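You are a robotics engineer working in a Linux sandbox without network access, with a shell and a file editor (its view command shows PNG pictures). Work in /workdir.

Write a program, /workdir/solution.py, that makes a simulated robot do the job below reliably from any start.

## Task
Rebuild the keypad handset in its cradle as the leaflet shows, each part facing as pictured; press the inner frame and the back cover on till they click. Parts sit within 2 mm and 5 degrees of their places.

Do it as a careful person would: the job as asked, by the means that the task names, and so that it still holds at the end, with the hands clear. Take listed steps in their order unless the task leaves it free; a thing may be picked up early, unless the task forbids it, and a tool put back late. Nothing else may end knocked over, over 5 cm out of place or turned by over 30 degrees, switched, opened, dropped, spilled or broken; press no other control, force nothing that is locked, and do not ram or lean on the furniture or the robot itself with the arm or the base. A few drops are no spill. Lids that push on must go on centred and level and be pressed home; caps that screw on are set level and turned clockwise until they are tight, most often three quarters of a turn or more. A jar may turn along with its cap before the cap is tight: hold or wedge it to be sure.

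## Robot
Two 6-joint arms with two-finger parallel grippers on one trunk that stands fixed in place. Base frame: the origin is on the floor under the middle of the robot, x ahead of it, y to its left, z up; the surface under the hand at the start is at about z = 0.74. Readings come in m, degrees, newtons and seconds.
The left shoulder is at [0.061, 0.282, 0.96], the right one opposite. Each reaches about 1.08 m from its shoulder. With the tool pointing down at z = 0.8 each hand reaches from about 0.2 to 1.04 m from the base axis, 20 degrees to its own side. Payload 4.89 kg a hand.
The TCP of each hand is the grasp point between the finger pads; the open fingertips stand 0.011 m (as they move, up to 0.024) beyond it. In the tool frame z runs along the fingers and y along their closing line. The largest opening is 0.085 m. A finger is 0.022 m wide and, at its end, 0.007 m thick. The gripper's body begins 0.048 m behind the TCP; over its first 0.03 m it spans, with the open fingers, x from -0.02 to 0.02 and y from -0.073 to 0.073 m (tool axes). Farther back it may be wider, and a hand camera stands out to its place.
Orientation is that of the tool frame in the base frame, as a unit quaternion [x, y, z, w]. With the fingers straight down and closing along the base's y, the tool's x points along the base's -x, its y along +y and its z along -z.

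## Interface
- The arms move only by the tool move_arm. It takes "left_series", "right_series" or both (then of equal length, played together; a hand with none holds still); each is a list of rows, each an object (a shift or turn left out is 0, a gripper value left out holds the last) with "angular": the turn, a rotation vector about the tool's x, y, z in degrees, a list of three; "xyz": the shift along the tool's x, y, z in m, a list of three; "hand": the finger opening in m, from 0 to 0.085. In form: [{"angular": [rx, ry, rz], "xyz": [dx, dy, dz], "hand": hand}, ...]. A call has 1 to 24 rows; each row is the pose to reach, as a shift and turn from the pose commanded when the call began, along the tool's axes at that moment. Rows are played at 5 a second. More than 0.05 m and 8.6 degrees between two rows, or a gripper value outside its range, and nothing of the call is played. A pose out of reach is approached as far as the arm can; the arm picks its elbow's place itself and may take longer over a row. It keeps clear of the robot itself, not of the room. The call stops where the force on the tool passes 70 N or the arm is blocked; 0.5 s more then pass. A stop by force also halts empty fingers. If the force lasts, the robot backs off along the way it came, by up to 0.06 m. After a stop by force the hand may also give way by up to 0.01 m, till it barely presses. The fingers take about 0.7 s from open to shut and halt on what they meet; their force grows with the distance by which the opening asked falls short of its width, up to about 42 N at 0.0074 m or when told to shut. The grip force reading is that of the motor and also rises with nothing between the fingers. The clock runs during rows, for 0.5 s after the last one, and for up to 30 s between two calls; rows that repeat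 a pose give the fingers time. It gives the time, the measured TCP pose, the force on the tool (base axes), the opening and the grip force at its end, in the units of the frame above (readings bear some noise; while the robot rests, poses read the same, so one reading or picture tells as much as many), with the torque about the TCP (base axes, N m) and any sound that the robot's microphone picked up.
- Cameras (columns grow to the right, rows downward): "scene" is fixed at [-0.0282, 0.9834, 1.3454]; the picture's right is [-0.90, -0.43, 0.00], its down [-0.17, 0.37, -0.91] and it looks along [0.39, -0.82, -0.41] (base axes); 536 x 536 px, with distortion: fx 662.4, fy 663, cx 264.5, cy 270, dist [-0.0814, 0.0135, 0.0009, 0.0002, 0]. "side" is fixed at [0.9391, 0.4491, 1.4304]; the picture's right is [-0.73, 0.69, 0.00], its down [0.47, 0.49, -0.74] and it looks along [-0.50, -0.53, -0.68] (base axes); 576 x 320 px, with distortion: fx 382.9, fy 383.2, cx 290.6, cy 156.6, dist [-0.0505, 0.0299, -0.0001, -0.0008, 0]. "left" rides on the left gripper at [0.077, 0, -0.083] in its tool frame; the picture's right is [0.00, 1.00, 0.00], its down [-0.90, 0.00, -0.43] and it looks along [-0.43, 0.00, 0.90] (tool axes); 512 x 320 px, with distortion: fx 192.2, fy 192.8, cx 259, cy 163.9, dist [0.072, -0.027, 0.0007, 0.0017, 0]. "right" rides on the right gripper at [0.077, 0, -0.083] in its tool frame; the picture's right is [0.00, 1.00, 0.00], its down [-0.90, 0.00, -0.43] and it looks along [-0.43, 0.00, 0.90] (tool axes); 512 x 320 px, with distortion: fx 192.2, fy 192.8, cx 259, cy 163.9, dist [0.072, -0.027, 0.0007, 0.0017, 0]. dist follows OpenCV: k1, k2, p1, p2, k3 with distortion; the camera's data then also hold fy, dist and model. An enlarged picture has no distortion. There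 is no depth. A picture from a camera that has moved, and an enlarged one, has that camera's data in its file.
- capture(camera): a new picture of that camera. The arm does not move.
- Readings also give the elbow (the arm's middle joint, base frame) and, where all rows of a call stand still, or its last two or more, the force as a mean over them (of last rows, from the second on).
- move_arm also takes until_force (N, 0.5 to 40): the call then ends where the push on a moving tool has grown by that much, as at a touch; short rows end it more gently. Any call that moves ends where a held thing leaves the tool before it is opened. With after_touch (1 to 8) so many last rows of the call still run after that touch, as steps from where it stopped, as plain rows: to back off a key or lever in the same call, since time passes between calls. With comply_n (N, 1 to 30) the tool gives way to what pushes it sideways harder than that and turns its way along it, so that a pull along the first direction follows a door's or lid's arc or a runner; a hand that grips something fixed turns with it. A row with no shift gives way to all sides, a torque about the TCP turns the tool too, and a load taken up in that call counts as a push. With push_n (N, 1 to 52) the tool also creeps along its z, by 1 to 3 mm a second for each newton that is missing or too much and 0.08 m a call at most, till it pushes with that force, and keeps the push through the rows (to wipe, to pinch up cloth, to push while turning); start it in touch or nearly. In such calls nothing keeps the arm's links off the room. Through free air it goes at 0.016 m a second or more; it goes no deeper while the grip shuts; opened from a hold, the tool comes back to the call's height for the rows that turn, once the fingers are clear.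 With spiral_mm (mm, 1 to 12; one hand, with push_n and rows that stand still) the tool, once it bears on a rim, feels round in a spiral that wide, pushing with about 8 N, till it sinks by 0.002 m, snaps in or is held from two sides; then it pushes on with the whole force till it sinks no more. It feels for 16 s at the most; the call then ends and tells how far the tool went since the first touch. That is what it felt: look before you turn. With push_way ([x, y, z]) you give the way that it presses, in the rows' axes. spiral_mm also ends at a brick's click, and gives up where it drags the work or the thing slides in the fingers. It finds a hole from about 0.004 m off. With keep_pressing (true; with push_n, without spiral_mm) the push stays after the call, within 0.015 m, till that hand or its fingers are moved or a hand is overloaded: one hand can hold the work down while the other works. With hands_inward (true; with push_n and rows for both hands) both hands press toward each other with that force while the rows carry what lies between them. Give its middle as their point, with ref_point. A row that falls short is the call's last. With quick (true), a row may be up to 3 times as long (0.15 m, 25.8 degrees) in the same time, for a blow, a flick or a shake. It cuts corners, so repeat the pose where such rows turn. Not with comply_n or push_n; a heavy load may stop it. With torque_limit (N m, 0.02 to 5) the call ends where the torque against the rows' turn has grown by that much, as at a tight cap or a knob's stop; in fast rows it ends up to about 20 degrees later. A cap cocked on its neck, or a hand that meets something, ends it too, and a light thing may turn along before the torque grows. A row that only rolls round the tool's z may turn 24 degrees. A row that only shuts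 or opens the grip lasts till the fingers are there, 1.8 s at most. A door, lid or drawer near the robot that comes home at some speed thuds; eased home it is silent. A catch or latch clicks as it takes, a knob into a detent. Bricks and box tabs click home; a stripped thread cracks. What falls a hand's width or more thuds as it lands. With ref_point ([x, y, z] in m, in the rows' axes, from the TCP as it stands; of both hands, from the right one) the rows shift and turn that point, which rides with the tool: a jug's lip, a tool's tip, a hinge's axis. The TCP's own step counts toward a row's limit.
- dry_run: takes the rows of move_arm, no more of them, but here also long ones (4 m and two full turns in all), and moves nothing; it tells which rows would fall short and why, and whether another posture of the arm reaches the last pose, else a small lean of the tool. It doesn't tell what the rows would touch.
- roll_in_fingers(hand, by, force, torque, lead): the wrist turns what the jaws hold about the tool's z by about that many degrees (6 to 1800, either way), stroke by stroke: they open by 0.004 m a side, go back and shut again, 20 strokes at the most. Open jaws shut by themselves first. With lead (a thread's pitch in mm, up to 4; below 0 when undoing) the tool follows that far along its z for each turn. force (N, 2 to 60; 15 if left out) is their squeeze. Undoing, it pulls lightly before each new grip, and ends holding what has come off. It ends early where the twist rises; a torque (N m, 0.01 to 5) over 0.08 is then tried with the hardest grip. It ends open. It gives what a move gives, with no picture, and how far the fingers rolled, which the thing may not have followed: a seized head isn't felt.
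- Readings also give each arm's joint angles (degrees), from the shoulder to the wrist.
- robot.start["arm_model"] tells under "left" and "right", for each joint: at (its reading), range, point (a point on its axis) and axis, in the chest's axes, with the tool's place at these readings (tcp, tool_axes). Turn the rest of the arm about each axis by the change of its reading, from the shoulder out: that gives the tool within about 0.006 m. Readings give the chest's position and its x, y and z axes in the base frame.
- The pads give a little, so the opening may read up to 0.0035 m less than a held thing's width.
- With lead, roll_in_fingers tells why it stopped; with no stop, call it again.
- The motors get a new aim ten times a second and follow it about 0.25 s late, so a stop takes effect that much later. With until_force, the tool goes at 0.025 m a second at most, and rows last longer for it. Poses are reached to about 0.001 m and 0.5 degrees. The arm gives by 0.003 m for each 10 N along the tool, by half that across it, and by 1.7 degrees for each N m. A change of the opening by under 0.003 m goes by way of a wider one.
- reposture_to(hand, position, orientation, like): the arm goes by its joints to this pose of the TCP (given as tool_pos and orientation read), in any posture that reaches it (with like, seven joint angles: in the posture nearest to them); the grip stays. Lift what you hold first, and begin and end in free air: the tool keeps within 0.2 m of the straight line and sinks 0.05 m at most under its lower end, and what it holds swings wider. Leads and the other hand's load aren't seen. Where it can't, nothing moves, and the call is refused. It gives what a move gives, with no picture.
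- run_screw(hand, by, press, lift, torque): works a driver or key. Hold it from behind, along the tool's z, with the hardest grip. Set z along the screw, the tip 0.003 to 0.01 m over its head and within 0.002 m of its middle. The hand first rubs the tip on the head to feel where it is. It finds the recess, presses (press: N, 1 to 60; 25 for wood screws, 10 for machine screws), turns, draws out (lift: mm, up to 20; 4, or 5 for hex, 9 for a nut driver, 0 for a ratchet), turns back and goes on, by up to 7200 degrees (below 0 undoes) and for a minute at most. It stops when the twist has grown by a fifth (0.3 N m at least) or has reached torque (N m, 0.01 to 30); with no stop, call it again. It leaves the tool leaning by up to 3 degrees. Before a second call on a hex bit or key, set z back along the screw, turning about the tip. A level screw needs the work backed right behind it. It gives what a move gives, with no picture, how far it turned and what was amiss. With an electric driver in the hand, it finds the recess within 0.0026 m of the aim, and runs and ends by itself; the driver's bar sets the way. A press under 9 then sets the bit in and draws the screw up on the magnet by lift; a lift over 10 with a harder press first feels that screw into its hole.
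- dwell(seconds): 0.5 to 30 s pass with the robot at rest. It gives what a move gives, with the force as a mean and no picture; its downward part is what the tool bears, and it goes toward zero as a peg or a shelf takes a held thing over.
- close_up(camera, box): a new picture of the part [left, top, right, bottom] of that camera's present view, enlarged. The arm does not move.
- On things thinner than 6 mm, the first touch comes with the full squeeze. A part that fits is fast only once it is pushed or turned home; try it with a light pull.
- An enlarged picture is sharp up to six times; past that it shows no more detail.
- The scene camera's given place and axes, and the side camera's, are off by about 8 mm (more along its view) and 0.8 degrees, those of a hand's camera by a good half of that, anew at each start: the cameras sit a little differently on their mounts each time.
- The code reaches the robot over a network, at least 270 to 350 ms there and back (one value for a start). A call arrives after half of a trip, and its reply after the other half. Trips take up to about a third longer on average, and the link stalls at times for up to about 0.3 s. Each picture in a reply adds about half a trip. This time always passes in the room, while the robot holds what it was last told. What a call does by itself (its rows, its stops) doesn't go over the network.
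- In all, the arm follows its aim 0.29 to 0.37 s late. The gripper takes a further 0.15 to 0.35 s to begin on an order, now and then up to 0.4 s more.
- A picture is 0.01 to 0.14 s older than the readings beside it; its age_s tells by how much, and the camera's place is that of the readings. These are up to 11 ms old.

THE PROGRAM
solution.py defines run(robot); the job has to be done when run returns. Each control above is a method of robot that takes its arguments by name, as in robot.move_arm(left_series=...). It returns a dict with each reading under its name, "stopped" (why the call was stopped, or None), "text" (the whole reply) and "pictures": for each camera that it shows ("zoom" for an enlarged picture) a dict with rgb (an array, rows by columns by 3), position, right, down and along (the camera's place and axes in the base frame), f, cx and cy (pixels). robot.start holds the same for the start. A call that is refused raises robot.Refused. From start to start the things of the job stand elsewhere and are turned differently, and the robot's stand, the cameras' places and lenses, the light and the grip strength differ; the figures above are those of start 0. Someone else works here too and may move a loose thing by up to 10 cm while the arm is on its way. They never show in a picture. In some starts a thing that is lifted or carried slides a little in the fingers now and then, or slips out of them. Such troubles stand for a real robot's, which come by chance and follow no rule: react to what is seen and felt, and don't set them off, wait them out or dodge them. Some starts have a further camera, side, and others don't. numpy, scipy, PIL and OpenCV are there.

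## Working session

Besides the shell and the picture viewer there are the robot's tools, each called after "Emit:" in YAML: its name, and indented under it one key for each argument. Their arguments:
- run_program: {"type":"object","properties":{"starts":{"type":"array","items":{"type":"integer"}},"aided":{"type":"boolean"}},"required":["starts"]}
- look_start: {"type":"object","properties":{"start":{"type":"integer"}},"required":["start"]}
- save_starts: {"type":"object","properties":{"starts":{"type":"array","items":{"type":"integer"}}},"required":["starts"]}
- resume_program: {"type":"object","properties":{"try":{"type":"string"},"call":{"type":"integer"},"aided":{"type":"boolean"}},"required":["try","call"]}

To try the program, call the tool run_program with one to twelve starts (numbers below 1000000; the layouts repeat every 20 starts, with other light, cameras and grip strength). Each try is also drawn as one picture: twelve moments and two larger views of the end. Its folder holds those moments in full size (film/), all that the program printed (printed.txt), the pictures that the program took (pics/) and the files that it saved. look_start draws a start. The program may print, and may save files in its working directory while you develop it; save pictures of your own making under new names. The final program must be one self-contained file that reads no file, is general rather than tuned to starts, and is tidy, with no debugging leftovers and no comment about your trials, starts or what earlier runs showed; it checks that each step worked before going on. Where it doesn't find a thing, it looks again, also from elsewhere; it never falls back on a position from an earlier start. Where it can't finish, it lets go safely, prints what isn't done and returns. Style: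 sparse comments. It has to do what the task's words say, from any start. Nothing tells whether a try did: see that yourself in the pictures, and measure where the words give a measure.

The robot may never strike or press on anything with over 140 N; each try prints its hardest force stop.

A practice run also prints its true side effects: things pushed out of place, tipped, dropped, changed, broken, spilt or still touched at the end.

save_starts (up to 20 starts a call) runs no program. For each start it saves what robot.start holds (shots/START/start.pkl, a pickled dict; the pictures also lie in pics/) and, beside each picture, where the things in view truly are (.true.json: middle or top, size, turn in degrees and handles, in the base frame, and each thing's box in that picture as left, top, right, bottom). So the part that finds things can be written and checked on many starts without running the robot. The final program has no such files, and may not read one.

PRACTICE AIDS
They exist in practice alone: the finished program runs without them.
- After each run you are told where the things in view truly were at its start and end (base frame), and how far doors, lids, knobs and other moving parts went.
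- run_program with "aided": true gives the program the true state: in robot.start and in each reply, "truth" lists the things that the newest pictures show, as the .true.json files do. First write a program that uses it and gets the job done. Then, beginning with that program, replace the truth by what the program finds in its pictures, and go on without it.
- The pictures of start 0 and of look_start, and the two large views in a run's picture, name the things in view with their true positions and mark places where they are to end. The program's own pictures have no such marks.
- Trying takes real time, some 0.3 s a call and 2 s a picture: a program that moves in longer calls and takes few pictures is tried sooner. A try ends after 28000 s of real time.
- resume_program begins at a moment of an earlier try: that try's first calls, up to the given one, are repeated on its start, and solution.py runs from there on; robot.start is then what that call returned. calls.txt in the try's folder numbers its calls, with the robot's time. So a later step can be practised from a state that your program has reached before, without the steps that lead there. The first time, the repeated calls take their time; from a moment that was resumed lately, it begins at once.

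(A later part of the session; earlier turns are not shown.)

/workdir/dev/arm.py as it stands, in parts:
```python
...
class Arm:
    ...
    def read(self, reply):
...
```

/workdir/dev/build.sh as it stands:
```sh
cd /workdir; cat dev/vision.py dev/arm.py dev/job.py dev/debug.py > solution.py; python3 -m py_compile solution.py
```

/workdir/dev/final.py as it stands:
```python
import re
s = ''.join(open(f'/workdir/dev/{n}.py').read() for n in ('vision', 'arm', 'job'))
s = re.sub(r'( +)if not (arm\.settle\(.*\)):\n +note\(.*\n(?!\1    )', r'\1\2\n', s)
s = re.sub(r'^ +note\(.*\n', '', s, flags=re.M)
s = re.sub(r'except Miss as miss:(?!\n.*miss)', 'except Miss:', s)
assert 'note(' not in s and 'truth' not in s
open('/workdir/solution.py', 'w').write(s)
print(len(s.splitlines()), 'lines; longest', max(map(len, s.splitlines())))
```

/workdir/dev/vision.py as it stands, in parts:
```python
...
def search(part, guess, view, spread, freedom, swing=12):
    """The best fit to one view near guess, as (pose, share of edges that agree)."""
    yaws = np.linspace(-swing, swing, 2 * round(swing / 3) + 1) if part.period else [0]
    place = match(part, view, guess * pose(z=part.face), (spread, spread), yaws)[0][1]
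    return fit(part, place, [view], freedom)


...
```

Emit:
run_program:
  starts: [81,21,65,82,83,84,85,86,87,88,89,90]
  aided: true

```text
start 81: the program ran to its end; ended at 814 s after 447 calls; force stops 0; side effects: none; picture: runs/040_start81/film.png
truly, at the start (base frame, m): white keypad middle [0.363, 0.145, 0.756], turned -90.0 degrees; silver display middle [0.463, 0.145, 0.756], turned -90.0 degrees; small black earpiece middle [0.488, 0.215, 0.756], turned -90.0 degrees; green main board middle [0.413, 0.295, 0.756], turned -90.0 degrees; square phone camera middle [0.413, 0.215, 0.758], turned -90.0 degrees; round vibration motor middle [0.338, 0.215, 0.757], turned -90.0 degrees; gold loudspeaker middle [0.493, -0.12, 0.757], turned -90.0 degrees; orange sim card middle [0.428, -0.12, 0.755], turned -90.0 degrees; yellow battery middle [0.343, -0.12, 0.758], turned -90.0 degrees; grey inner frame middle [0.413, -0.045, 0.759], turned -90.0 degrees; blue back cover middle [0.399, -0.234, 0.755], turned 8.0 degrees; keypad phone leaflet middle [0.706, -0.022, 0.873], turned -103.0 degrees; blue front shell middle [0.413, 0.05, 0.767], turned -90.0 degrees; aluminium cradle middle [0.413, 0.05, 0.757], turned -90.0 degrees; green work board middle [0.413, 0.05, 0.747], turned -90.0 degrees
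truly, at the end (base frame, m): white keypad middle [0.387, 0.051, 0.765], turned -90.0 degrees; silver display middle [0.432, 0.051, 0.765], turned -90.0 degrees; small black earpiece middle [0.461, 0.051, 0.765], turned -90.0 degrees; green main board middle [0.413, 0.05, 0.768], turned -90.0 degrees; square phone camera middle [0.46, 0.05, 0.772], turned -91.0 degrees; gold loudspeaker middle [0.37, 0.05, 0.772], turned -90.0 degrees; orange sim card middle [0.408, 0.051, 0.77], turned -90.0 degrees; yellow battery middle [0.408, 0.05, 0.774], turned -90.0 degrees; grey inner frame middle [0.413, 0.05, 0.772], turned -90.0 degrees; blue back cover middle [0.413, 0.05, 0.771], turned -90.0 degrees; keypad phone leaflet middle [0.706, -0.022, 0.873], turned -103.0 degrees
earpiece: fitted
display: fitted
keypad: fitted
main board: fitted
vibration motor: fitted
camera: fitted
inner frame: fitted with a click
loudspeaker: fitted
SIM card: fitted
battery: fitted
back cover: fitted with a click

start 21: the program ran to its end; ended at 759 s after 451 calls; force stops 0; side effects: none; picture: runs/040_start21/film.png
truly, at the start (base frame, m): white keypad middle [0.363, 0.145, 0.756], turned -90.0 degrees; silver display middle [0.463, 0.145, 0.756], turned -90.0 degrees; small black earpiece middle [0.488, 0.215, 0.756], turned -90.0 degrees; green main board middle [0.413, 0.295, 0.756], turned -90.0 degrees; square phone camera middle [0.413, 0.215, 0.758], turned -90.0 degrees; round vibration motor middle [0.338, 0.215, 0.757], turned -90.0 degrees; gold loudspeaker middle [0.493, -0.12, 0.757], turned -90.0 degrees; orange sim card middle [0.428, -0.12, 0.755], turned -90.0 degrees; yellow battery middle [0.343, -0.12, 0.758], turned -90.0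 degrees; grey inner frame middle [0.413, -0.045, 0.759], turned -90.0 degrees; blue back cover middle [0.399, -0.234, 0.755], turned 8.0 degrees; keypad phone leaflet middle [0.706, -0.022, 0.873], turned -103.0 degrees; yellow spares carton middle [0.917, -0.422, 0.815], turned -86.0 degrees; white spares carton middle [0.92, -0.415, 0.785], turned -93.0 degrees; teal spares carton middle [0.918, -0.42, 0.755], turned -88.0 degrees; blue front shell middle [0.413, 0.05, 0.767], turned -90.0 degrees
truly, at the end (base frame, m): white keypad middle [0.387, 0.051, 0.765], turned -90.0 degrees; silver display middle [0.432, 0.051, 0.765], turned -90.0 degrees; small black earpiece middle [0.461, 0.051, 0.765], turned -90.0 degrees; green main board middle [0.412, 0.051, 0.768], turned -90.0 degrees; square phone camera middle [0.46, 0.051, 0.772], turned -89.0 degrees; gold loudspeaker middle [0.37, 0.05, 0.772], turned -90.0 degrees; yellow battery middle [0.408, 0.05, 0.774], turned -90.0 degrees; grey inner frame middle [0.413, 0.05, 0.772], turned -90.0 degrees; blue back cover middle [0.413, 0.05, 0.771], turned -90.0 degrees; keypad phone leaflet middle [0.706, -0.022, 0.873], turned -103.0 degrees
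earpiece: fitted
display: fitted
keypad: fitted
main board: fitted
vibration motor: fitted
camera: fitted
inner frame: fitted with a click
loudspeaker: fitted
SIM card: fitted
battery: fitted
back cover: fitted with a click

start 65: the program ran to its end; ended at 884 s after 508 calls; force stops 0; side effects: none; picture: runs/040_start65/film.png
truly, at the start (base frame, m): white keypad middle [0.413, 0.045, 0.756], turned -90.0 degrees; silver display middle [0.513, 0.045, 0.756], turned -90.0 degrees; small black earpiece middle [0.538, 0.115, 0.756], turned -90.0 degrees; green main board middle [0.463, 0.195, 0.756], turned -90.0 degrees; square phone camera middle [0.463, 0.115, 0.758], turned -90.0 degrees; round vibration motor middle [0.388, 0.115, 0.757], turned -90.0 degrees; gold loudspeaker middle [0.543, -0.22, 0.757], turned -90.0 degrees; orange sim card middle [0.478, -0.22, 0.755], turned -90.0 degrees; yellow battery middle [0.393, -0.22, 0.758], turned -90.0 degrees; grey inner frame middle [0.463, -0.145, 0.759], turned -90.0 degrees; blue back cover middle [0.568, -0.333, 0.755], turned 1.0 degrees; keypad phone leaflet middle [0.758, -0.028, 0.873], turned -94.0 degrees; blue front shell middle [0.463, -0.05, 0.767], turned -90.0 degrees; aluminium cradle middle [0.463, -0.05, 0.757], turned -90.0 degrees; green work board middle [0.463, -0.05, 0.747], turned -90.0 degrees
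truly, at the end (base frame, m): white keypad middle [0.438, -0.049, 0.765], turned -90.0 degrees; silver display middle [0.484, -0.049, 0.765], turned -90.0 degrees; small black earpiece middle [0.512, -0.049, 0.765], turned -89.0 degrees; green main board middle [0.463, -0.049, 0.768], turned -90.0 degrees; square phone camera middle [0.511, -0.049, 0.772], turned -89.0 degrees; gold loudspeaker middle [0.421, -0.049, 0.772], turned -90.0 degrees; orange sim card middle [0.459, -0.049, 0.77], turned -89.0 degrees; yellow battery middle [0.459, -0.049, 0.774], turned -90.0 degrees; grey inner frame middle [0.464, -0.049, 0.772], turned -90.0 degrees; blue back cover middle [0.464, -0.049, 0.771], turned -90.0 degrees
earpiece: fitted
display: fitted
keypad: fitted
main board: fitted
vibration motor: fitted
camera: fitted
inner frame: fitted with a click
loudspeaker: fitted
SIM card: fitted
battery: fitted
back cover: fitted with a click

start 82: the program ran to its end; ended at 726 s after 446 calls; force stops 0; side effects: none; picture: runs/040_start82/film.png
truly, at the start (base frame, m): white keypad middle [0.363, 0.045, 0.756], turned -90.0 degrees; silver display middle [0.463, 0.045, 0.756], turned -90.0 degrees; small black earpiece middle [0.488, 0.115, 0.756], turned -90.0 degrees; green main board middle [0.413, 0.195, 0.756], turned -90.0 degrees; square phone camera middle [0.413, 0.115, 0.758], turned -90.0 degrees; round vibration motor middle [0.338, 0.115, 0.757], turned -90.0 degrees; gold loudspeaker middle [0.493, -0.22, 0.757], turned -90.0 degrees; orange sim card middle [0.428, -0.22, 0.755], turned -90.0 degrees; yellow battery middle [0.343, -0.22, 0.758], turned -90.0 degrees; grey inner frame middle [0.413, -0.145, 0.759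], turned -90.0 degrees; blue back cover middle [0.345, -0.334, 0.755], turned -4.0 degrees; keypad phone leaflet middle [0.717, -0.092, 0.873], turned -89.0 degrees; blue front shell middle [0.413, -0.05, 0.767], turned -90.0 degrees; aluminium cradle middle [0.413, -0.05, 0.757], turned -90.0 degrees; green work board middle [0.413, -0.05, 0.747], turned -90.0 degrees; yellow spares carton middle [0.917, -0.522, 0.815], turned -86.0 degrees
truly, at the end (base frame, m): white keypad middle [0.387, -0.049, 0.765], turned -90.0 degrees; silver display middle [0.433, -0.049, 0.765], turned -90.0 degrees; small black earpiece middle [0.462, -0.049, 0.765], turned -90.0 degrees; green main board middle [0.414, -0.05, 0.768], turned -90.0 degrees; square phone camera middle [0.461, -0.05, 0.772], turned -89.0 degrees; round vibration motor middle [0.446, -0.05, 0.77], turned -89.0 degrees; gold loudspeaker middle [0.371, -0.05, 0.772], turned -90.0 degrees; orange sim card middle [0.409, -0.05, 0.77], turned -89.0 degrees; yellow battery middle [0.409, -0.05, 0.774], turned -90.0 degrees; grey inner frame middle [0.413, -0.049, 0.772], turned -90.0 degrees; blue back cover middle [0.413, -0.049, 0.771], turned -90.0 degrees
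earpiece: fitted
display: fitted
keypad: fitted
main board: fitted
vibration motor: fitted
camera: fitted
inner frame: fitted with a click
loudspeaker: fitted
SIM card: fitted
battery: fitted
back cover: fitted with a click

start 83: the program ran to its end; ended at 771 s after 458 calls; force stops 0; side effects: none; picture: runs/040_start83/film.png
truly, at the start (base frame, m): white keypad middle [0.363, 0.145, 0.756], turned -90.0 degrees; silver display middle [0.463, 0.145, 0.756], turned -90.0 degrees; small black earpiece middle [0.488, 0.215, 0.756], turned -90.0 degrees; green main board middle [0.413, 0.295, 0.756], turned -90.0 degrees; square phone camera middle [0.413, 0.215, 0.758], turned -90.0 degrees; round vibration motor middle [0.338, 0.215, 0.757], turned -90.0 degrees; gold loudspeaker middle [0.493, -0.12, 0.757], turned -90.0 degrees; orange sim card middle [0.428, -0.12, 0.755], turned -90.0 degrees; yellow battery middle [0.343, -0.12, 0.758], turned -90.0 degrees; grey inner frame middle [0.413, -0.045, 0.759], turned -90.0 degrees; blue back cover middle [0.431, -0.182, 0.755], turned 84.0 degrees; keypad phone leaflet middle [0.713, 0.087, 0.873], turned -79.0 degrees; blue front shell middle [0.413, 0.05, 0.767], turned -90.0 degrees; aluminium cradle middle [0.413, 0.05, 0.757], turned -90.0 degrees
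truly, at the end (base frame, m): white keypad middle [0.387, 0.05, 0.765], turned -90.0 degrees; silver display middle [0.433, 0.05, 0.765], turned -90.0 degrees; green main board middle [0.413, 0.05, 0.768], turned -90.0 degrees; square phone camera middle [0.461, 0.05, 0.772], turned -90.0 degrees; yellow battery middle [0.409, 0.05, 0.774], turned -90.0 degrees; grey inner frame middle [0.414, 0.05, 0.772], turned -90.0 degrees; blue back cover middle [0.414, 0.05, 0.771], turned -90.0 degrees
earpiece: fitted
display: fitted
keypad: fitted
main board: fitted
vibration motor: fitted
camera: fitted
inner frame: fitted with a click
loudspeaker: fitted
SIM card: fitted
battery: fitted
back cover: fitted with a click

start 84: the program ran to its end; ended at 806 s after 456 calls; force stops 0; side effects: none; picture: runs/040_start84/film.png
truly, at the start (base frame, m): white keypad middle [0.413, 0.145, 0.756], turned -90.0 degrees; silver display middle [0.513, 0.145, 0.756], turned -90.0 degrees; small black earpiece middle [0.538, 0.215, 0.756], turned -90.0 degrees; green main board middle [0.463, 0.295, 0.756], turned -90.0 degrees; square phone camera middle [0.463, 0.215, 0.758], turned -90.0 degrees; round vibration motor middle [0.388, 0.215, 0.757], turned -90.0 degrees; gold loudspeaker middle [0.543, -0.12, 0.757], turned -90.0 degrees; orange sim card middle [0.478, -0.12, 0.755], turned -90.0 degrees; yellow battery middle [0.393, -0.12, 0.758], turned -90.0 degrees; grey inner frame middle [0.463, -0.045, 0.759], turned -90.0 degrees; blue back cover middle [0.51, -0.283, 0.753], turned 69.0 degrees; keypad phone leaflet middle [0.733, 0.128, 0.873], turned -88.0 degrees; yellow spares carton middle [0.967, -0.422, 0.815], turned -86.0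 degrees; white spares carton middle [0.97, -0.415, 0.785], turned -93.0 degrees; teal spares carton middle [0.968, -0.42, 0.755], turned -88.0 degrees; blue front shell middle [0.463, 0.05, 0.767], turned -90.0 degrees
truly, at the end (base frame, m): white keypad middle [0.437, 0.05, 0.765], turned -90.0 degrees; silver display middle [0.483, 0.05, 0.765], turned -89.0 degrees; small black earpiece middle [0.512, 0.051, 0.765], turned -90.0 degrees; green main board middle [0.463, 0.05, 0.768], turned -90.0 degrees; square phone camera middle [0.511, 0.051, 0.772], turned -89.0 degrees; gold loudspeaker middle [0.42, 0.05, 0.772], turned -90.0 degrees; orange sim card middle [0.459, 0.05, 0.77], turned -89.0 degrees; yellow battery middle [0.458, 0.05, 0.774], turned -90.0 degrees; grey inner frame middle [0.463, 0.05, 0.772], turned -90.0 degrees; blue back cover middle [0.463, 0.05, 0.771], turned -90.0 degrees; keypad phone leaflet middle [0.733, 0.128, 0.873], turned -88.0 degrees
earpiece: fitted
display: fitted
keypad: fitted
main board: fitted
vibration motor: fitted
camera: fitted
inner frame: fitted with a click
loudspeaker: fitted
SIM card: fitted
battery: fitted
back cover: fitted with a click

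start 85: the program ran to its end; ended at 787 s after 455 calls; force stops 0; side effects: none; picture: runs/040_start85/film.png
truly, at the start (base frame, m): white keypad middle [0.413, 0.045, 0.756], turned -90.0 degrees; silver display middle [0.513, 0.045, 0.756], turned -90.0 degrees; small black earpiece middle [0.538, 0.115, 0.756], turned -90.0 degrees; green main board middle [0.463, 0.195, 0.756], turned -90.0 degrees; square phone camera middle [0.463, 0.115, 0.758], turned -90.0 degrees; round vibration motor middle [0.388, 0.115, 0.757], turned -90.0 degrees; gold loudspeaker middle [0.543, -0.22, 0.757], turned -90.0 degrees; orange sim card middle [0.478, -0.22, 0.755], turned -90.0 degrees; yellow battery middle [0.393, -0.22, 0.758], turned -90.0 degrees; grey inner frame middle [0.463, -0.145, 0.759], turned -90.0 degrees; blue back cover middle [0.568, -0.333, 0.755], turned 1.0 degrees; keypad phone leaflet middle [0.758, -0.028, 0.873], turned -94.0 degrees; blue front shell middle [0.463, -0.05, 0.767], turned -90.0 degrees; aluminium cradle middle [0.463, -0.05, 0.757], turned -90.0 degrees; green work board middle [0.463, -0.05, 0.747], turned -90.0 degrees; yellow spares carton middle [0.967, -0.522, 0.815], turned -86.0 degrees
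truly, at the end (base frame, m): white keypad middle [0.437, -0.049, 0.765], turned -90.0 degrees; silver display middle [0.483, -0.05, 0.765], turned -90.0 degrees; small black earpiece middle [0.511, -0.049, 0.765], turned -90.0 degrees; green main board middle [0.463, -0.049, 0.768], turned -90.0 degrees; square phone camera middle [0.51, -0.05, 0.772], turned -90.0 degrees; round vibration motor middle [0.496, -0.05, 0.77], turned -89.0 degrees; gold loudspeaker middle [0.42, -0.049, 0.772], turned -90.0 degrees; orange sim card middle [0.459, -0.05, 0.77], turned -90.0 degrees; yellow battery middle [0.458, -0.05, 0.774], turned -90.0 degrees; grey inner frame middle [0.463, -0.05, 0.772], turned -90.0 degrees; blue back cover middle [0.463, -0.05, 0.771], turned -90.0 degrees
earpiece: fitted
display: fitted
keypad: fitted
main board: fitted
vibration motor: fitted
camera: fitted
inner frame: fitted with a click
loudspeaker: fitted
SIM card: fitted
battery: fitted
back cover: fitted with a click

start 86: the program ran to its end; ended at 764 s after 445 calls; force stops 0; side effects: none; picture: runs/040_start86/film.png
truly, at the start (base frame, m): white keypad middle [0.563, 0.145, 0.756], turned -90.0 degrees; silver display middle [0.663, 0.145, 0.756], turned -90.0 degrees; small black earpiece middle [0.688, 0.215, 0.756], turned -90.0 degrees; green main board middle [0.613, 0.295, 0.756], turned -90.0 degrees; square phone camera middle [0.613, 0.215, 0.758], turned -90.0 degrees; round vibration motor middle [0.538, 0.215, 0.757], turned -90.0 degrees; gold loudspeaker middle [0.693, -0.12, 0.757], turned -90.0 degrees; orange sim card middle [0.628, -0.12, 0.755], turned -90.0 degrees; yellow battery middle [0.543, -0.12, 0.758], turned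 -90.0 degrees; grey inner frame middle [0.613, -0.045, 0.759], turned -90.0 degrees; blue back cover middle [0.632, -0.281, 0.754], turned -125.0 degrees; blue front shell middle [0.613, 0.05, 0.767], turned -90.0 degrees; aluminium cradle middle [0.613, 0.05, 0.757], turned -90.0 degrees; keypad phone leaflet middle [0.875, 0.06, 0.873], turned -88.0 degrees; green work board middle [0.613, 0.05, 0.747], turned -90.0 degrees
truly, at the end (base frame, m): white keypad middle [0.587, 0.05, 0.765], turned -90.0 degrees; silver display middle [0.633, 0.05, 0.765], turned -90.0 degrees; small black earpiece middle [0.662, 0.05, 0.765], turned -90.0 degrees; green main board middle [0.613, 0.05, 0.768], turned -90.0 degrees; square phone camera middle [0.66, 0.05, 0.772], turned -90.0 degrees; round vibration motor middle [0.645, 0.05, 0.77], turned -90.0 degrees; gold loudspeaker middle [0.57, 0.05, 0.772], turned -90.0 degrees; orange sim card middle [0.608, 0.05, 0.77], turned -89.0 degrees; yellow battery middle [0.608, 0.05, 0.774], turned -90.0 degrees; grey inner frame middle [0.613, 0.05, 0.772], turned -90.0 degrees; blue back cover middle [0.613, 0.05, 0.771], turned -90.0 degrees
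earpiece: fitted
display: fitted
keypad: fitted
main board: fitted
vibration motor: fitted
camera: fitted
inner frame: fitted with a click
loudspeaker: fitted
SIM card: fitted
battery: fitted
back cover: fitted with a click

start 87: the program ran to its end; ended at 738 s after 442 calls; force stops 0; side effects: none; picture: runs/040_start87/film.png
truly, at the start (base frame, m): white keypad middle [0.363, 0.145, 0.756], turned -90.0 degrees; silver display middle [0.463, 0.145, 0.756], turned -90.0 degrees; small black earpiece middle [0.488, 0.215, 0.756], turned -90.0 degrees; green main board middle [0.413, 0.295, 0.756], turned -90.0 degrees; square phone camera middle [0.413, 0.215, 0.758], turned -90.0 degrees; round vibration motor middle [0.338, 0.215, 0.757], turned -90.0 degrees; gold loudspeaker middle [0.493, -0.12, 0.757], turned -90.0 degrees; orange sim card middle [0.428, -0.12, 0.755], turned -90.0 degrees; yellow battery middle [0.343, -0.12, 0.758], turned -90.0 degrees; grey inner frame middle [0.413, -0.045, 0.759], turned -90.0 degrees; blue back cover middle [0.369, -0.265, 0.755], turned -170.0 degrees; keypad phone leaflet middle [0.703, 0.076, 0.873], turned -91.0 degrees; blue front shell middle [0.413, 0.05, 0.767], turned -90.0 degrees; aluminium cradle middle [0.413, 0.05, 0.757], turned -90.0 degrees; green work board middle [0.413, 0.05, 0.747], turned -90.0 degrees
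truly, at the end (base frame, m): white keypad middle [0.387, 0.05, 0.765], turned -90.0 degrees; silver display middle [0.433, 0.05, 0.765], turned -90.0 degrees; small black earpiece middle [0.461, 0.051, 0.765], turned -90.0 degrees; green main board middle [0.413, 0.05, 0.768], turned -90.0 degrees; square phone camera middle [0.461, 0.05, 0.772], turned -88.0 degrees; gold loudspeaker middle [0.37, 0.051, 0.772], turned -90.0 degrees; orange sim card middle [0.409, 0.05, 0.77], turned -89.0 degrees; yellow battery middle [0.409, 0.05, 0.774], turned -90.0 degrees; grey inner frame middle [0.413, 0.05, 0.772], turned -90.0 degrees; blue back cover middle [0.413, 0.05, 0.771], turned -90.0 degrees
earpiece: fitted
display: fitted
keypad: fitted
main board: fitted
vibration motor: fitted
camera: fitted
inner frame: fitted with a click
loudspeaker: fitted
SIM card: fitted
battery: fitted
back cover: fitted with a click

start 88: the program ran to its end; ended at 793 s after 439 calls; force stops 0; side effects: none; picture: runs/040_start88/film.png
truly, at the start (base frame, m): white keypad middle [0.463, 0.145, 0.756], turned -90.0 degrees; silver display middle [0.563, 0.145, 0.756], turned -90.0 degrees; small black earpiece middle [0.588, 0.215, 0.756], turned -90.0 degrees; green main board middle [0.513, 0.295, 0.756], turned -90.0 degrees; square phone camera middle [0.513, 0.215, 0.758], turned -90.0 degrees; round vibration motor middle [0.438, 0.215, 0.757], turned -90.0 degrees; gold loudspeaker middle [0.593, -0.12, 0.757], turned -90.0 degrees; orange sim card middle [0.528, -0.12, 0.755], turned -90.0 degrees; yellow battery middle [0.443, -0.12, 0.758], turned -90.0 degrees; grey inner frame middle [0.513, -0.045, 0.759], turned -90.0 degrees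; blue back cover middle [0.471, -0.262, 0.755], turned 38.0 degrees; keypad phone leaflet middle [0.784, 0.011, 0.873], turned -90.0 degrees; blue front shell middle [0.513, 0.05, 0.767], turned -90.0 degrees; aluminium cradle middle [0.513, 0.05, 0.757], turned -90.0 degrees; green work board middle [0.513, 0.05, 0.747], turned -90.0 degrees
truly, at the end (base frame, m): white keypad middle [0.487, 0.05, 0.765], turned -90.0 degrees; silver display middle [0.533, 0.05, 0.765], turned -90.0 degrees; small black earpiece middle [0.561, 0.05, 0.765], turned -90.0 degrees; green main board middle [0.513, 0.05, 0.768], turned -90.0 degrees; square phone camera middle [0.56, 0.05, 0.772], turned -90.0 degrees; round vibration motor middle [0.546, 0.05, 0.77], turned -90.0 degrees; gold loudspeaker middle [0.471, 0.05, 0.772], turned -90.0 degrees; orange sim card middle [0.509, 0.05, 0.77], turned -89.0 degrees; yellow battery middle [0.509, 0.05, 0.774], turned -90.0 degrees; grey inner frame middle [0.513, 0.05, 0.772], turned -90.0 degrees; blue back cover middle [0.513, 0.05, 0.771], turned -90.0 degrees
earpiece: fitted
display: fitted
keypad: fitted
main board: fitted
vibration motor: fitted
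camera: fitted
inner frame: fitted with a click
loudspeaker: fitted
SIM card: fitted
battery: fitted
back cover: fitted with a click

start 89: the program ran to its end; ended at 818 s after 464 calls; force stops 0; side effects: none; picture: runs/040_start89/film.png
truly, at the start (base frame, m): white keypad middle [0.463, 0.095, 0.756], turned -90.0 degrees; silver display middle [0.563, 0.095, 0.756], turned -90.0 degrees; small black earpiece middle [0.588, 0.165, 0.756], turned -90.0 degrees; green main board middle [0.513, 0.245, 0.756], turned -90.0 degrees; square phone camera middle [0.513, 0.165, 0.758], turned -90.0 degrees; round vibration motor middle [0.438, 0.165, 0.757], turned -90.0 degrees; gold loudspeaker middle [0.593, -0.17, 0.757], turned -90.0 degrees; orange sim card middle [0.528, -0.17, 0.755], turned -90.0 degrees; yellow battery middle [0.443, -0.17, 0.758], turned -90.0 degrees; grey inner frame middle [0.513, -0.095, 0.759], turned -90.0 degrees; blue back cover middle [0.479, -0.284, 0.755], turned -14.0 degrees; blue front shell middle [0.513, 0.0, 0.767], turned -90.0 degrees; aluminium cradle middle [0.513, 0.0, 0.757], turned -90.0 degrees; green work board middle [0.513, 0.0, 0.747], turned -90.0 degrees; keypad phone leaflet middle [0.809, 0.004, 0.873], turned -87.0 degrees
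truly, at the end (base frame, m): white keypad middle [0.487, 0.0, 0.765], turned -90.0 degrees; silver display middle [0.533, 0.0, 0.765], turned -90.0 degrees; small black earpiece middle [0.562, 0.0, 0.765], turned -90.0 degrees; green main board middle [0.513, 0.001, 0.768], turned -90.0 degrees; square phone camera middle [0.561, 0.0, 0.772], turned -93.0 degrees; round vibration motor middle [0.546, 0.0, 0.77], turned -91.0 degrees; gold loudspeaker middle [0.471, 0.001, 0.772], turned -90.0 degrees; orange sim card middle [0.509, 0.0, 0.77], turned -91.0 degrees; yellow battery middle [0.509, 0.001, 0.774], turned -90.0 degrees; grey inner frame middle [0.514, 0.0, 0.772], turned -90.0 degrees; blue back cover middle [0.514, 0.0, 0.771], turned -90.0 degrees
earpiece: fitted
display: fitted
keypad: fitted
main board: fitted
vibration motor: fitted
camera: fitted
inner frame: fitted with a click
loudspeaker: fitted
SIM card: fitted
battery: fitted
back cover: fitted with a click

start 90: the program ran to its end; ended at 734 s after 432 calls; force stops 0; side effects: none; picture: runs/040_start90/film.png
truly, at the start (base frame, m): white keypad middle [0.463, 0.145, 0.756], turned -90.0 degrees; silver display middle [0.563, 0.145, 0.756], turned -90.0 degrees; small black earpiece middle [0.588, 0.215, 0.756], turned -90.0 degrees; green main board middle [0.513, 0.295, 0.756], turned -90.0 degrees; square phone camera middle [0.513, 0.215, 0.758], turned -90.0 degrees; round vibration motor middle [0.438, 0.215, 0.757], turned -90.0 degrees; gold loudspeaker middle [0.593, -0.12, 0.757], turned -90.0 degrees; orange sim card middle [0.528, -0.12, 0.755], turned -90.0 degrees; yellow battery middle [0.443, -0.12, 0.758], turned -90.0 degrees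; grey inner frame middle [0.513, -0.045, 0.759], turned -90.0 degrees; blue back cover middle [0.631, -0.201, 0.755], turned -1.0 degrees; blue front shell middle [0.513, 0.05, 0.767], turned -90.0 degrees; keypad phone leaflet middle [0.811, 0.006, 0.873], turned -93.0 degrees; aluminium cradle middle [0.513, 0.05, 0.757], turned -90.0 degrees; green work board middle [0.513, 0.05, 0.747], turned -90.0 degrees
truly, at the end (base frame, m): white keypad middle [0.488, 0.051, 0.765], turned -90.0 degrees; silver display middle [0.533, 0.051, 0.765], turned -90.0 degrees; small black earpiece middle [0.562, 0.051, 0.765], turned -91.0 degrees; green main board middle [0.514, 0.05, 0.768], turned -90.0 degrees; square phone camera middle [0.562, 0.05, 0.772], turned -92.0 degrees; gold loudspeaker middle [0.471, 0.051, 0.772], turned -90.0 degrees; orange sim card middle [0.509, 0.051, 0.77], turned -91.0 degrees; yellow battery middle [0.509, 0.05, 0.774], turned -90.0 degrees; grey inner frame middle [0.514, 0.051, 0.772], turned -90.0 degrees; blue back cover middle [0.514, 0.051, 0.771], turned -90.0 degrees
earpiece: fitted
display: fitted
keypad: fitted
main board: fitted
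vibration motor: fitted
camera: fitted
inner frame: fitted with a click
loudspeaker: fitted
SIM card: fitted
battery: fitted
back cover: fitted with a click
```

```bash
cd /workdir; python3 dev/digest.py 040 | cut -c1-300; grep -h "\] calib \[" runs/040_*/log.txt | sed 's/.*> //' | tr '\n' ';'; cp dev/job.py dev/job_v9.py; cp dev/arm.py dev/arm_v9.py; cp dev/vision.py dev/vision_v9.py; python3 dev/final.py; cp solution.py dev/final_v9.py
```

```text
== 040_start21
   back co@411: RES(-0.4,-0.1,t1,y-0) FEEL0.10 RES(-0.4,0.1,t1,y-0)
== 040_start65
   SIM car@334: RES(0.9,-0.9,t5,y7) NUDGE(-0,-1) RES(0.3,-0.4,t4,y5) NUDGE(-0,-1) RES(0.5,-0.4,t4,y4) NUDGE(-0,-1) RES(0.6,-0.3,t4,y4) NUDGE(-0,-1) RES(-0.1,0.6,t1,y1) FEEL0.15
   back co@464: RES(-0.5,0.1,t0,y-0) FEEL0.10 RES(0.9,0.8,t1,y0)
== 040_start81
   back co@404: RES(-0.2,0.1,t1,y-0) FEEL0.05 RES(-0.3,0.6,t1,y0)
== 040_start82
   back co@406: RES(-0.8,0.2,t0,y0) FEEL1.05 RES(0.4,0.3,t0,y0)
== 040_start83
   back co@410: RES(-0.3,-0.2,t1,y-0) FEEL0.70 RES(0.5,-0.2,t0,y-0)
== 040_start84
   back co@404: look look RES(-0.2,-0.9,t0,y0) FEEL-0.10 RES(-0.0,-0.1,t1,y0)
== 040_start85
   back co@405: look look RES(-0.1,-0.0,t1,y0) FEEL0.20 RES(0.1,0.2,t0,y-0)
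== 040_start86
   back co@404: RES(-0.2,-0.8,t2,y-0) FEEL0.20 RES(-0.1,-0.3,t1,y-0)
== 040_start87
   back co@398: RES(-0.3,0.3,t0,y0) FEEL-0.05 RES(0.3,-0.1,t1,y0)
== 040_start88
   back co@398: RES(0.2,0.1,t0,y0) FEEL0.25 RES(0.3,0.1,t0,y0)
== 040_start89
   SIM car@335: RES(0.1,-0.8,t5,y-1) NUDGE(-0,-1) RES(0.0,0.1,t1,y-1) FEEL0.00
   back co@423: RES(-0.5,-0.5,t1,y0) FEEL0.15 RES(0.6,0.2,t1,y0)
== 040_start90
   back co@390: RES(-0.7,0.1,t0,y0) FEEL0.10 RES(0.6,0.7,t0,y-0)
0.06 763.93;0.14 763.93;0.07 763.83;0.08 764.03;0.11 763.93;0.10 764.03;0.08 763.93;0.12 763.83;0.09 763.93;0.08 764.13;0.07 763.73;0.06 764.13;0.06 763.83;0.08 763.83;0.09 763.73;0.11 763.93;0.12 763.93;0.10 764.03;0.09 763.93;0.09 763.83;0.08 763.83;0.08 764.13;0.08 763.93;0.10 764.13;1153 lines; longest 120
```

```bash
cd /workdir && cat > /tmp/slips.py <<'E'
import re,glob,collections
n=0; C=collections.Counter(); rows=[]
for f in sorted(glob.glob('runs/0[2-4]*/log.txt')):
    t=open(f).read()
    if 'back cover' not in t and 'STOPPED' not in t: continue
    n+=1; part=None
    for l in t.splitlines():
        m=re.search(r'---- (.*?) \(\(',l)
        if m: part=m[1]
        if 'slipped out' in l and 'MISS' in l or 'do not hold' in l:
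            st=re.search(r'STOPPED (.*)',t)
            rows.append((f.split('/')[1],part,l[:60],st[1] if st else ''))
print(n)
for r in rows: print(r)
E
python3 /tmp/slips.py | cut -c1-200; ls runs | tail -150 | cut -d_ -f1 | uniq -c
```

```text
101
('020_start11', 'battery', '[422 v110 718s] MISS it slipped out of the fingers', '')
('020_start13', 'vibration motor', '[285 v74 478s] MISS the fingers do not hold it', 'it could not be brought into its place')
('020_start7', 'loudspeaker', '[395 v106 688s] MISS the fingers do not hold it', 'it slipped out of the fingers')
('020_start7', 'loudspeaker', '[477 v130 850s] MISS it slipped out of the fingers', 'it slipped out of the fingers')
('020_start7', 'loudspeaker', '[553 v152 1003s] MISS the fingers do not hold it', 'it slipped out of the fingers')
('020_start9', 'loudspeaker', '[537 v145 918s] MISS the fingers do not hold it', 'it could not be brought into its place')
('020_start9', 'loudspeaker', '[681 v184 1193s] MISS the fingers do not hold it', 'it could not be brought into its place')
('027_start29', 'display', '[107 v30 189s] MISS it slipped out of the fingers', '')
('029_start31', 'main board', '[57 v18 115s] MISS it slipped out of the fingers', '')
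('029_start32', 'inner frame', '[129 v36 241s] MISS it slipped out of the fingers', 'it could not be brought into its place')
('029_start38', 'main board', '[59 v19 118s] MISS the fingers do not hold it', '')
('030_start46', 'back cover', '[1421 v550 2563s] MISS it slipped out of the fingers', '')
('030_start46', 'back cover', '[1463 v566 2673s] MISS the fingers do not hold it', '')
('033_start42', 'inner frame', '[146 v46 263s] MISS it slipped out of the fingers', '')
('033_start42', 'back cover', '[1058 v259 1743s] MISS it slipped out of the fingers', '')
('033_start43', 'main board', '[79 v26 160s] MISS it slipped out of the fingers', '')
('033_start43', 'inner frame', '[264 v82 638s] MISS it slipped out of the fingers', '')
('033_start44', 'battery', '[396 v123 780s] MISS it slipped out of the fingers', '')
('033_start45', 'main board', '[86 v27 173s] MISS it slipped out of the fingers', '')
('033_start46', 'main board', '[146 v45 286s] MISS it slipped out of the fingers', '')
('035_start55', 'inner frame', '[269 v73 444s] MISS it slipped out of the fingers', '')
('035_start55', 'inner frame', '[344 v98 714s] MISS it slipped out of the fingers', '')
('035_start55', 'inner frame', '[372 v106 790s] MISS it slipped out of the fingers', '')
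('035_start55', 'inner frame', '[394 v114 860s] MISS it slipped out of the fingers', '')
('035_start55', 'inner frame', '[450 v131 1016s] MISS it slipped out of the fingers', '')
('037_start64', 'back cover', '[412 v111 730s] MISS it slipped out of the fingers', '')
('037_start67', 'back cover', '[430 v112 711s] MISS it slipped out of the fingers', '')
('039_start112', 'main board', '[163 v45 283s] MISS it slipped out of the fingers', 'the loudspeaker was not found')
('039_start112', 'loudspeaker', '[414 v111 697s] MISS it slipped out of the fingers', 'the loudspeaker was not found')
('039_start80', 'earpiece', '[59 v18 121s] MISS it slipped out of the fingers', '')
      7 018
      2 019
     12 020
      1 021
      1 022
      1 023
      1 024
      1 025
      1 026
     10 027
      6 028
     12 029
      8 030
      1 031
      2 032
      8 033
      6 034
     12 035
     10 036
     12 037
     12 038
     12 039
     12 040
```

```bash
cd /workdir && sh dev/build.sh && df -h /workdir | tail -1 && du -sh runs
```

```text
/dev/vda        252G   11G   71G  14% /
9.2G	runs
```

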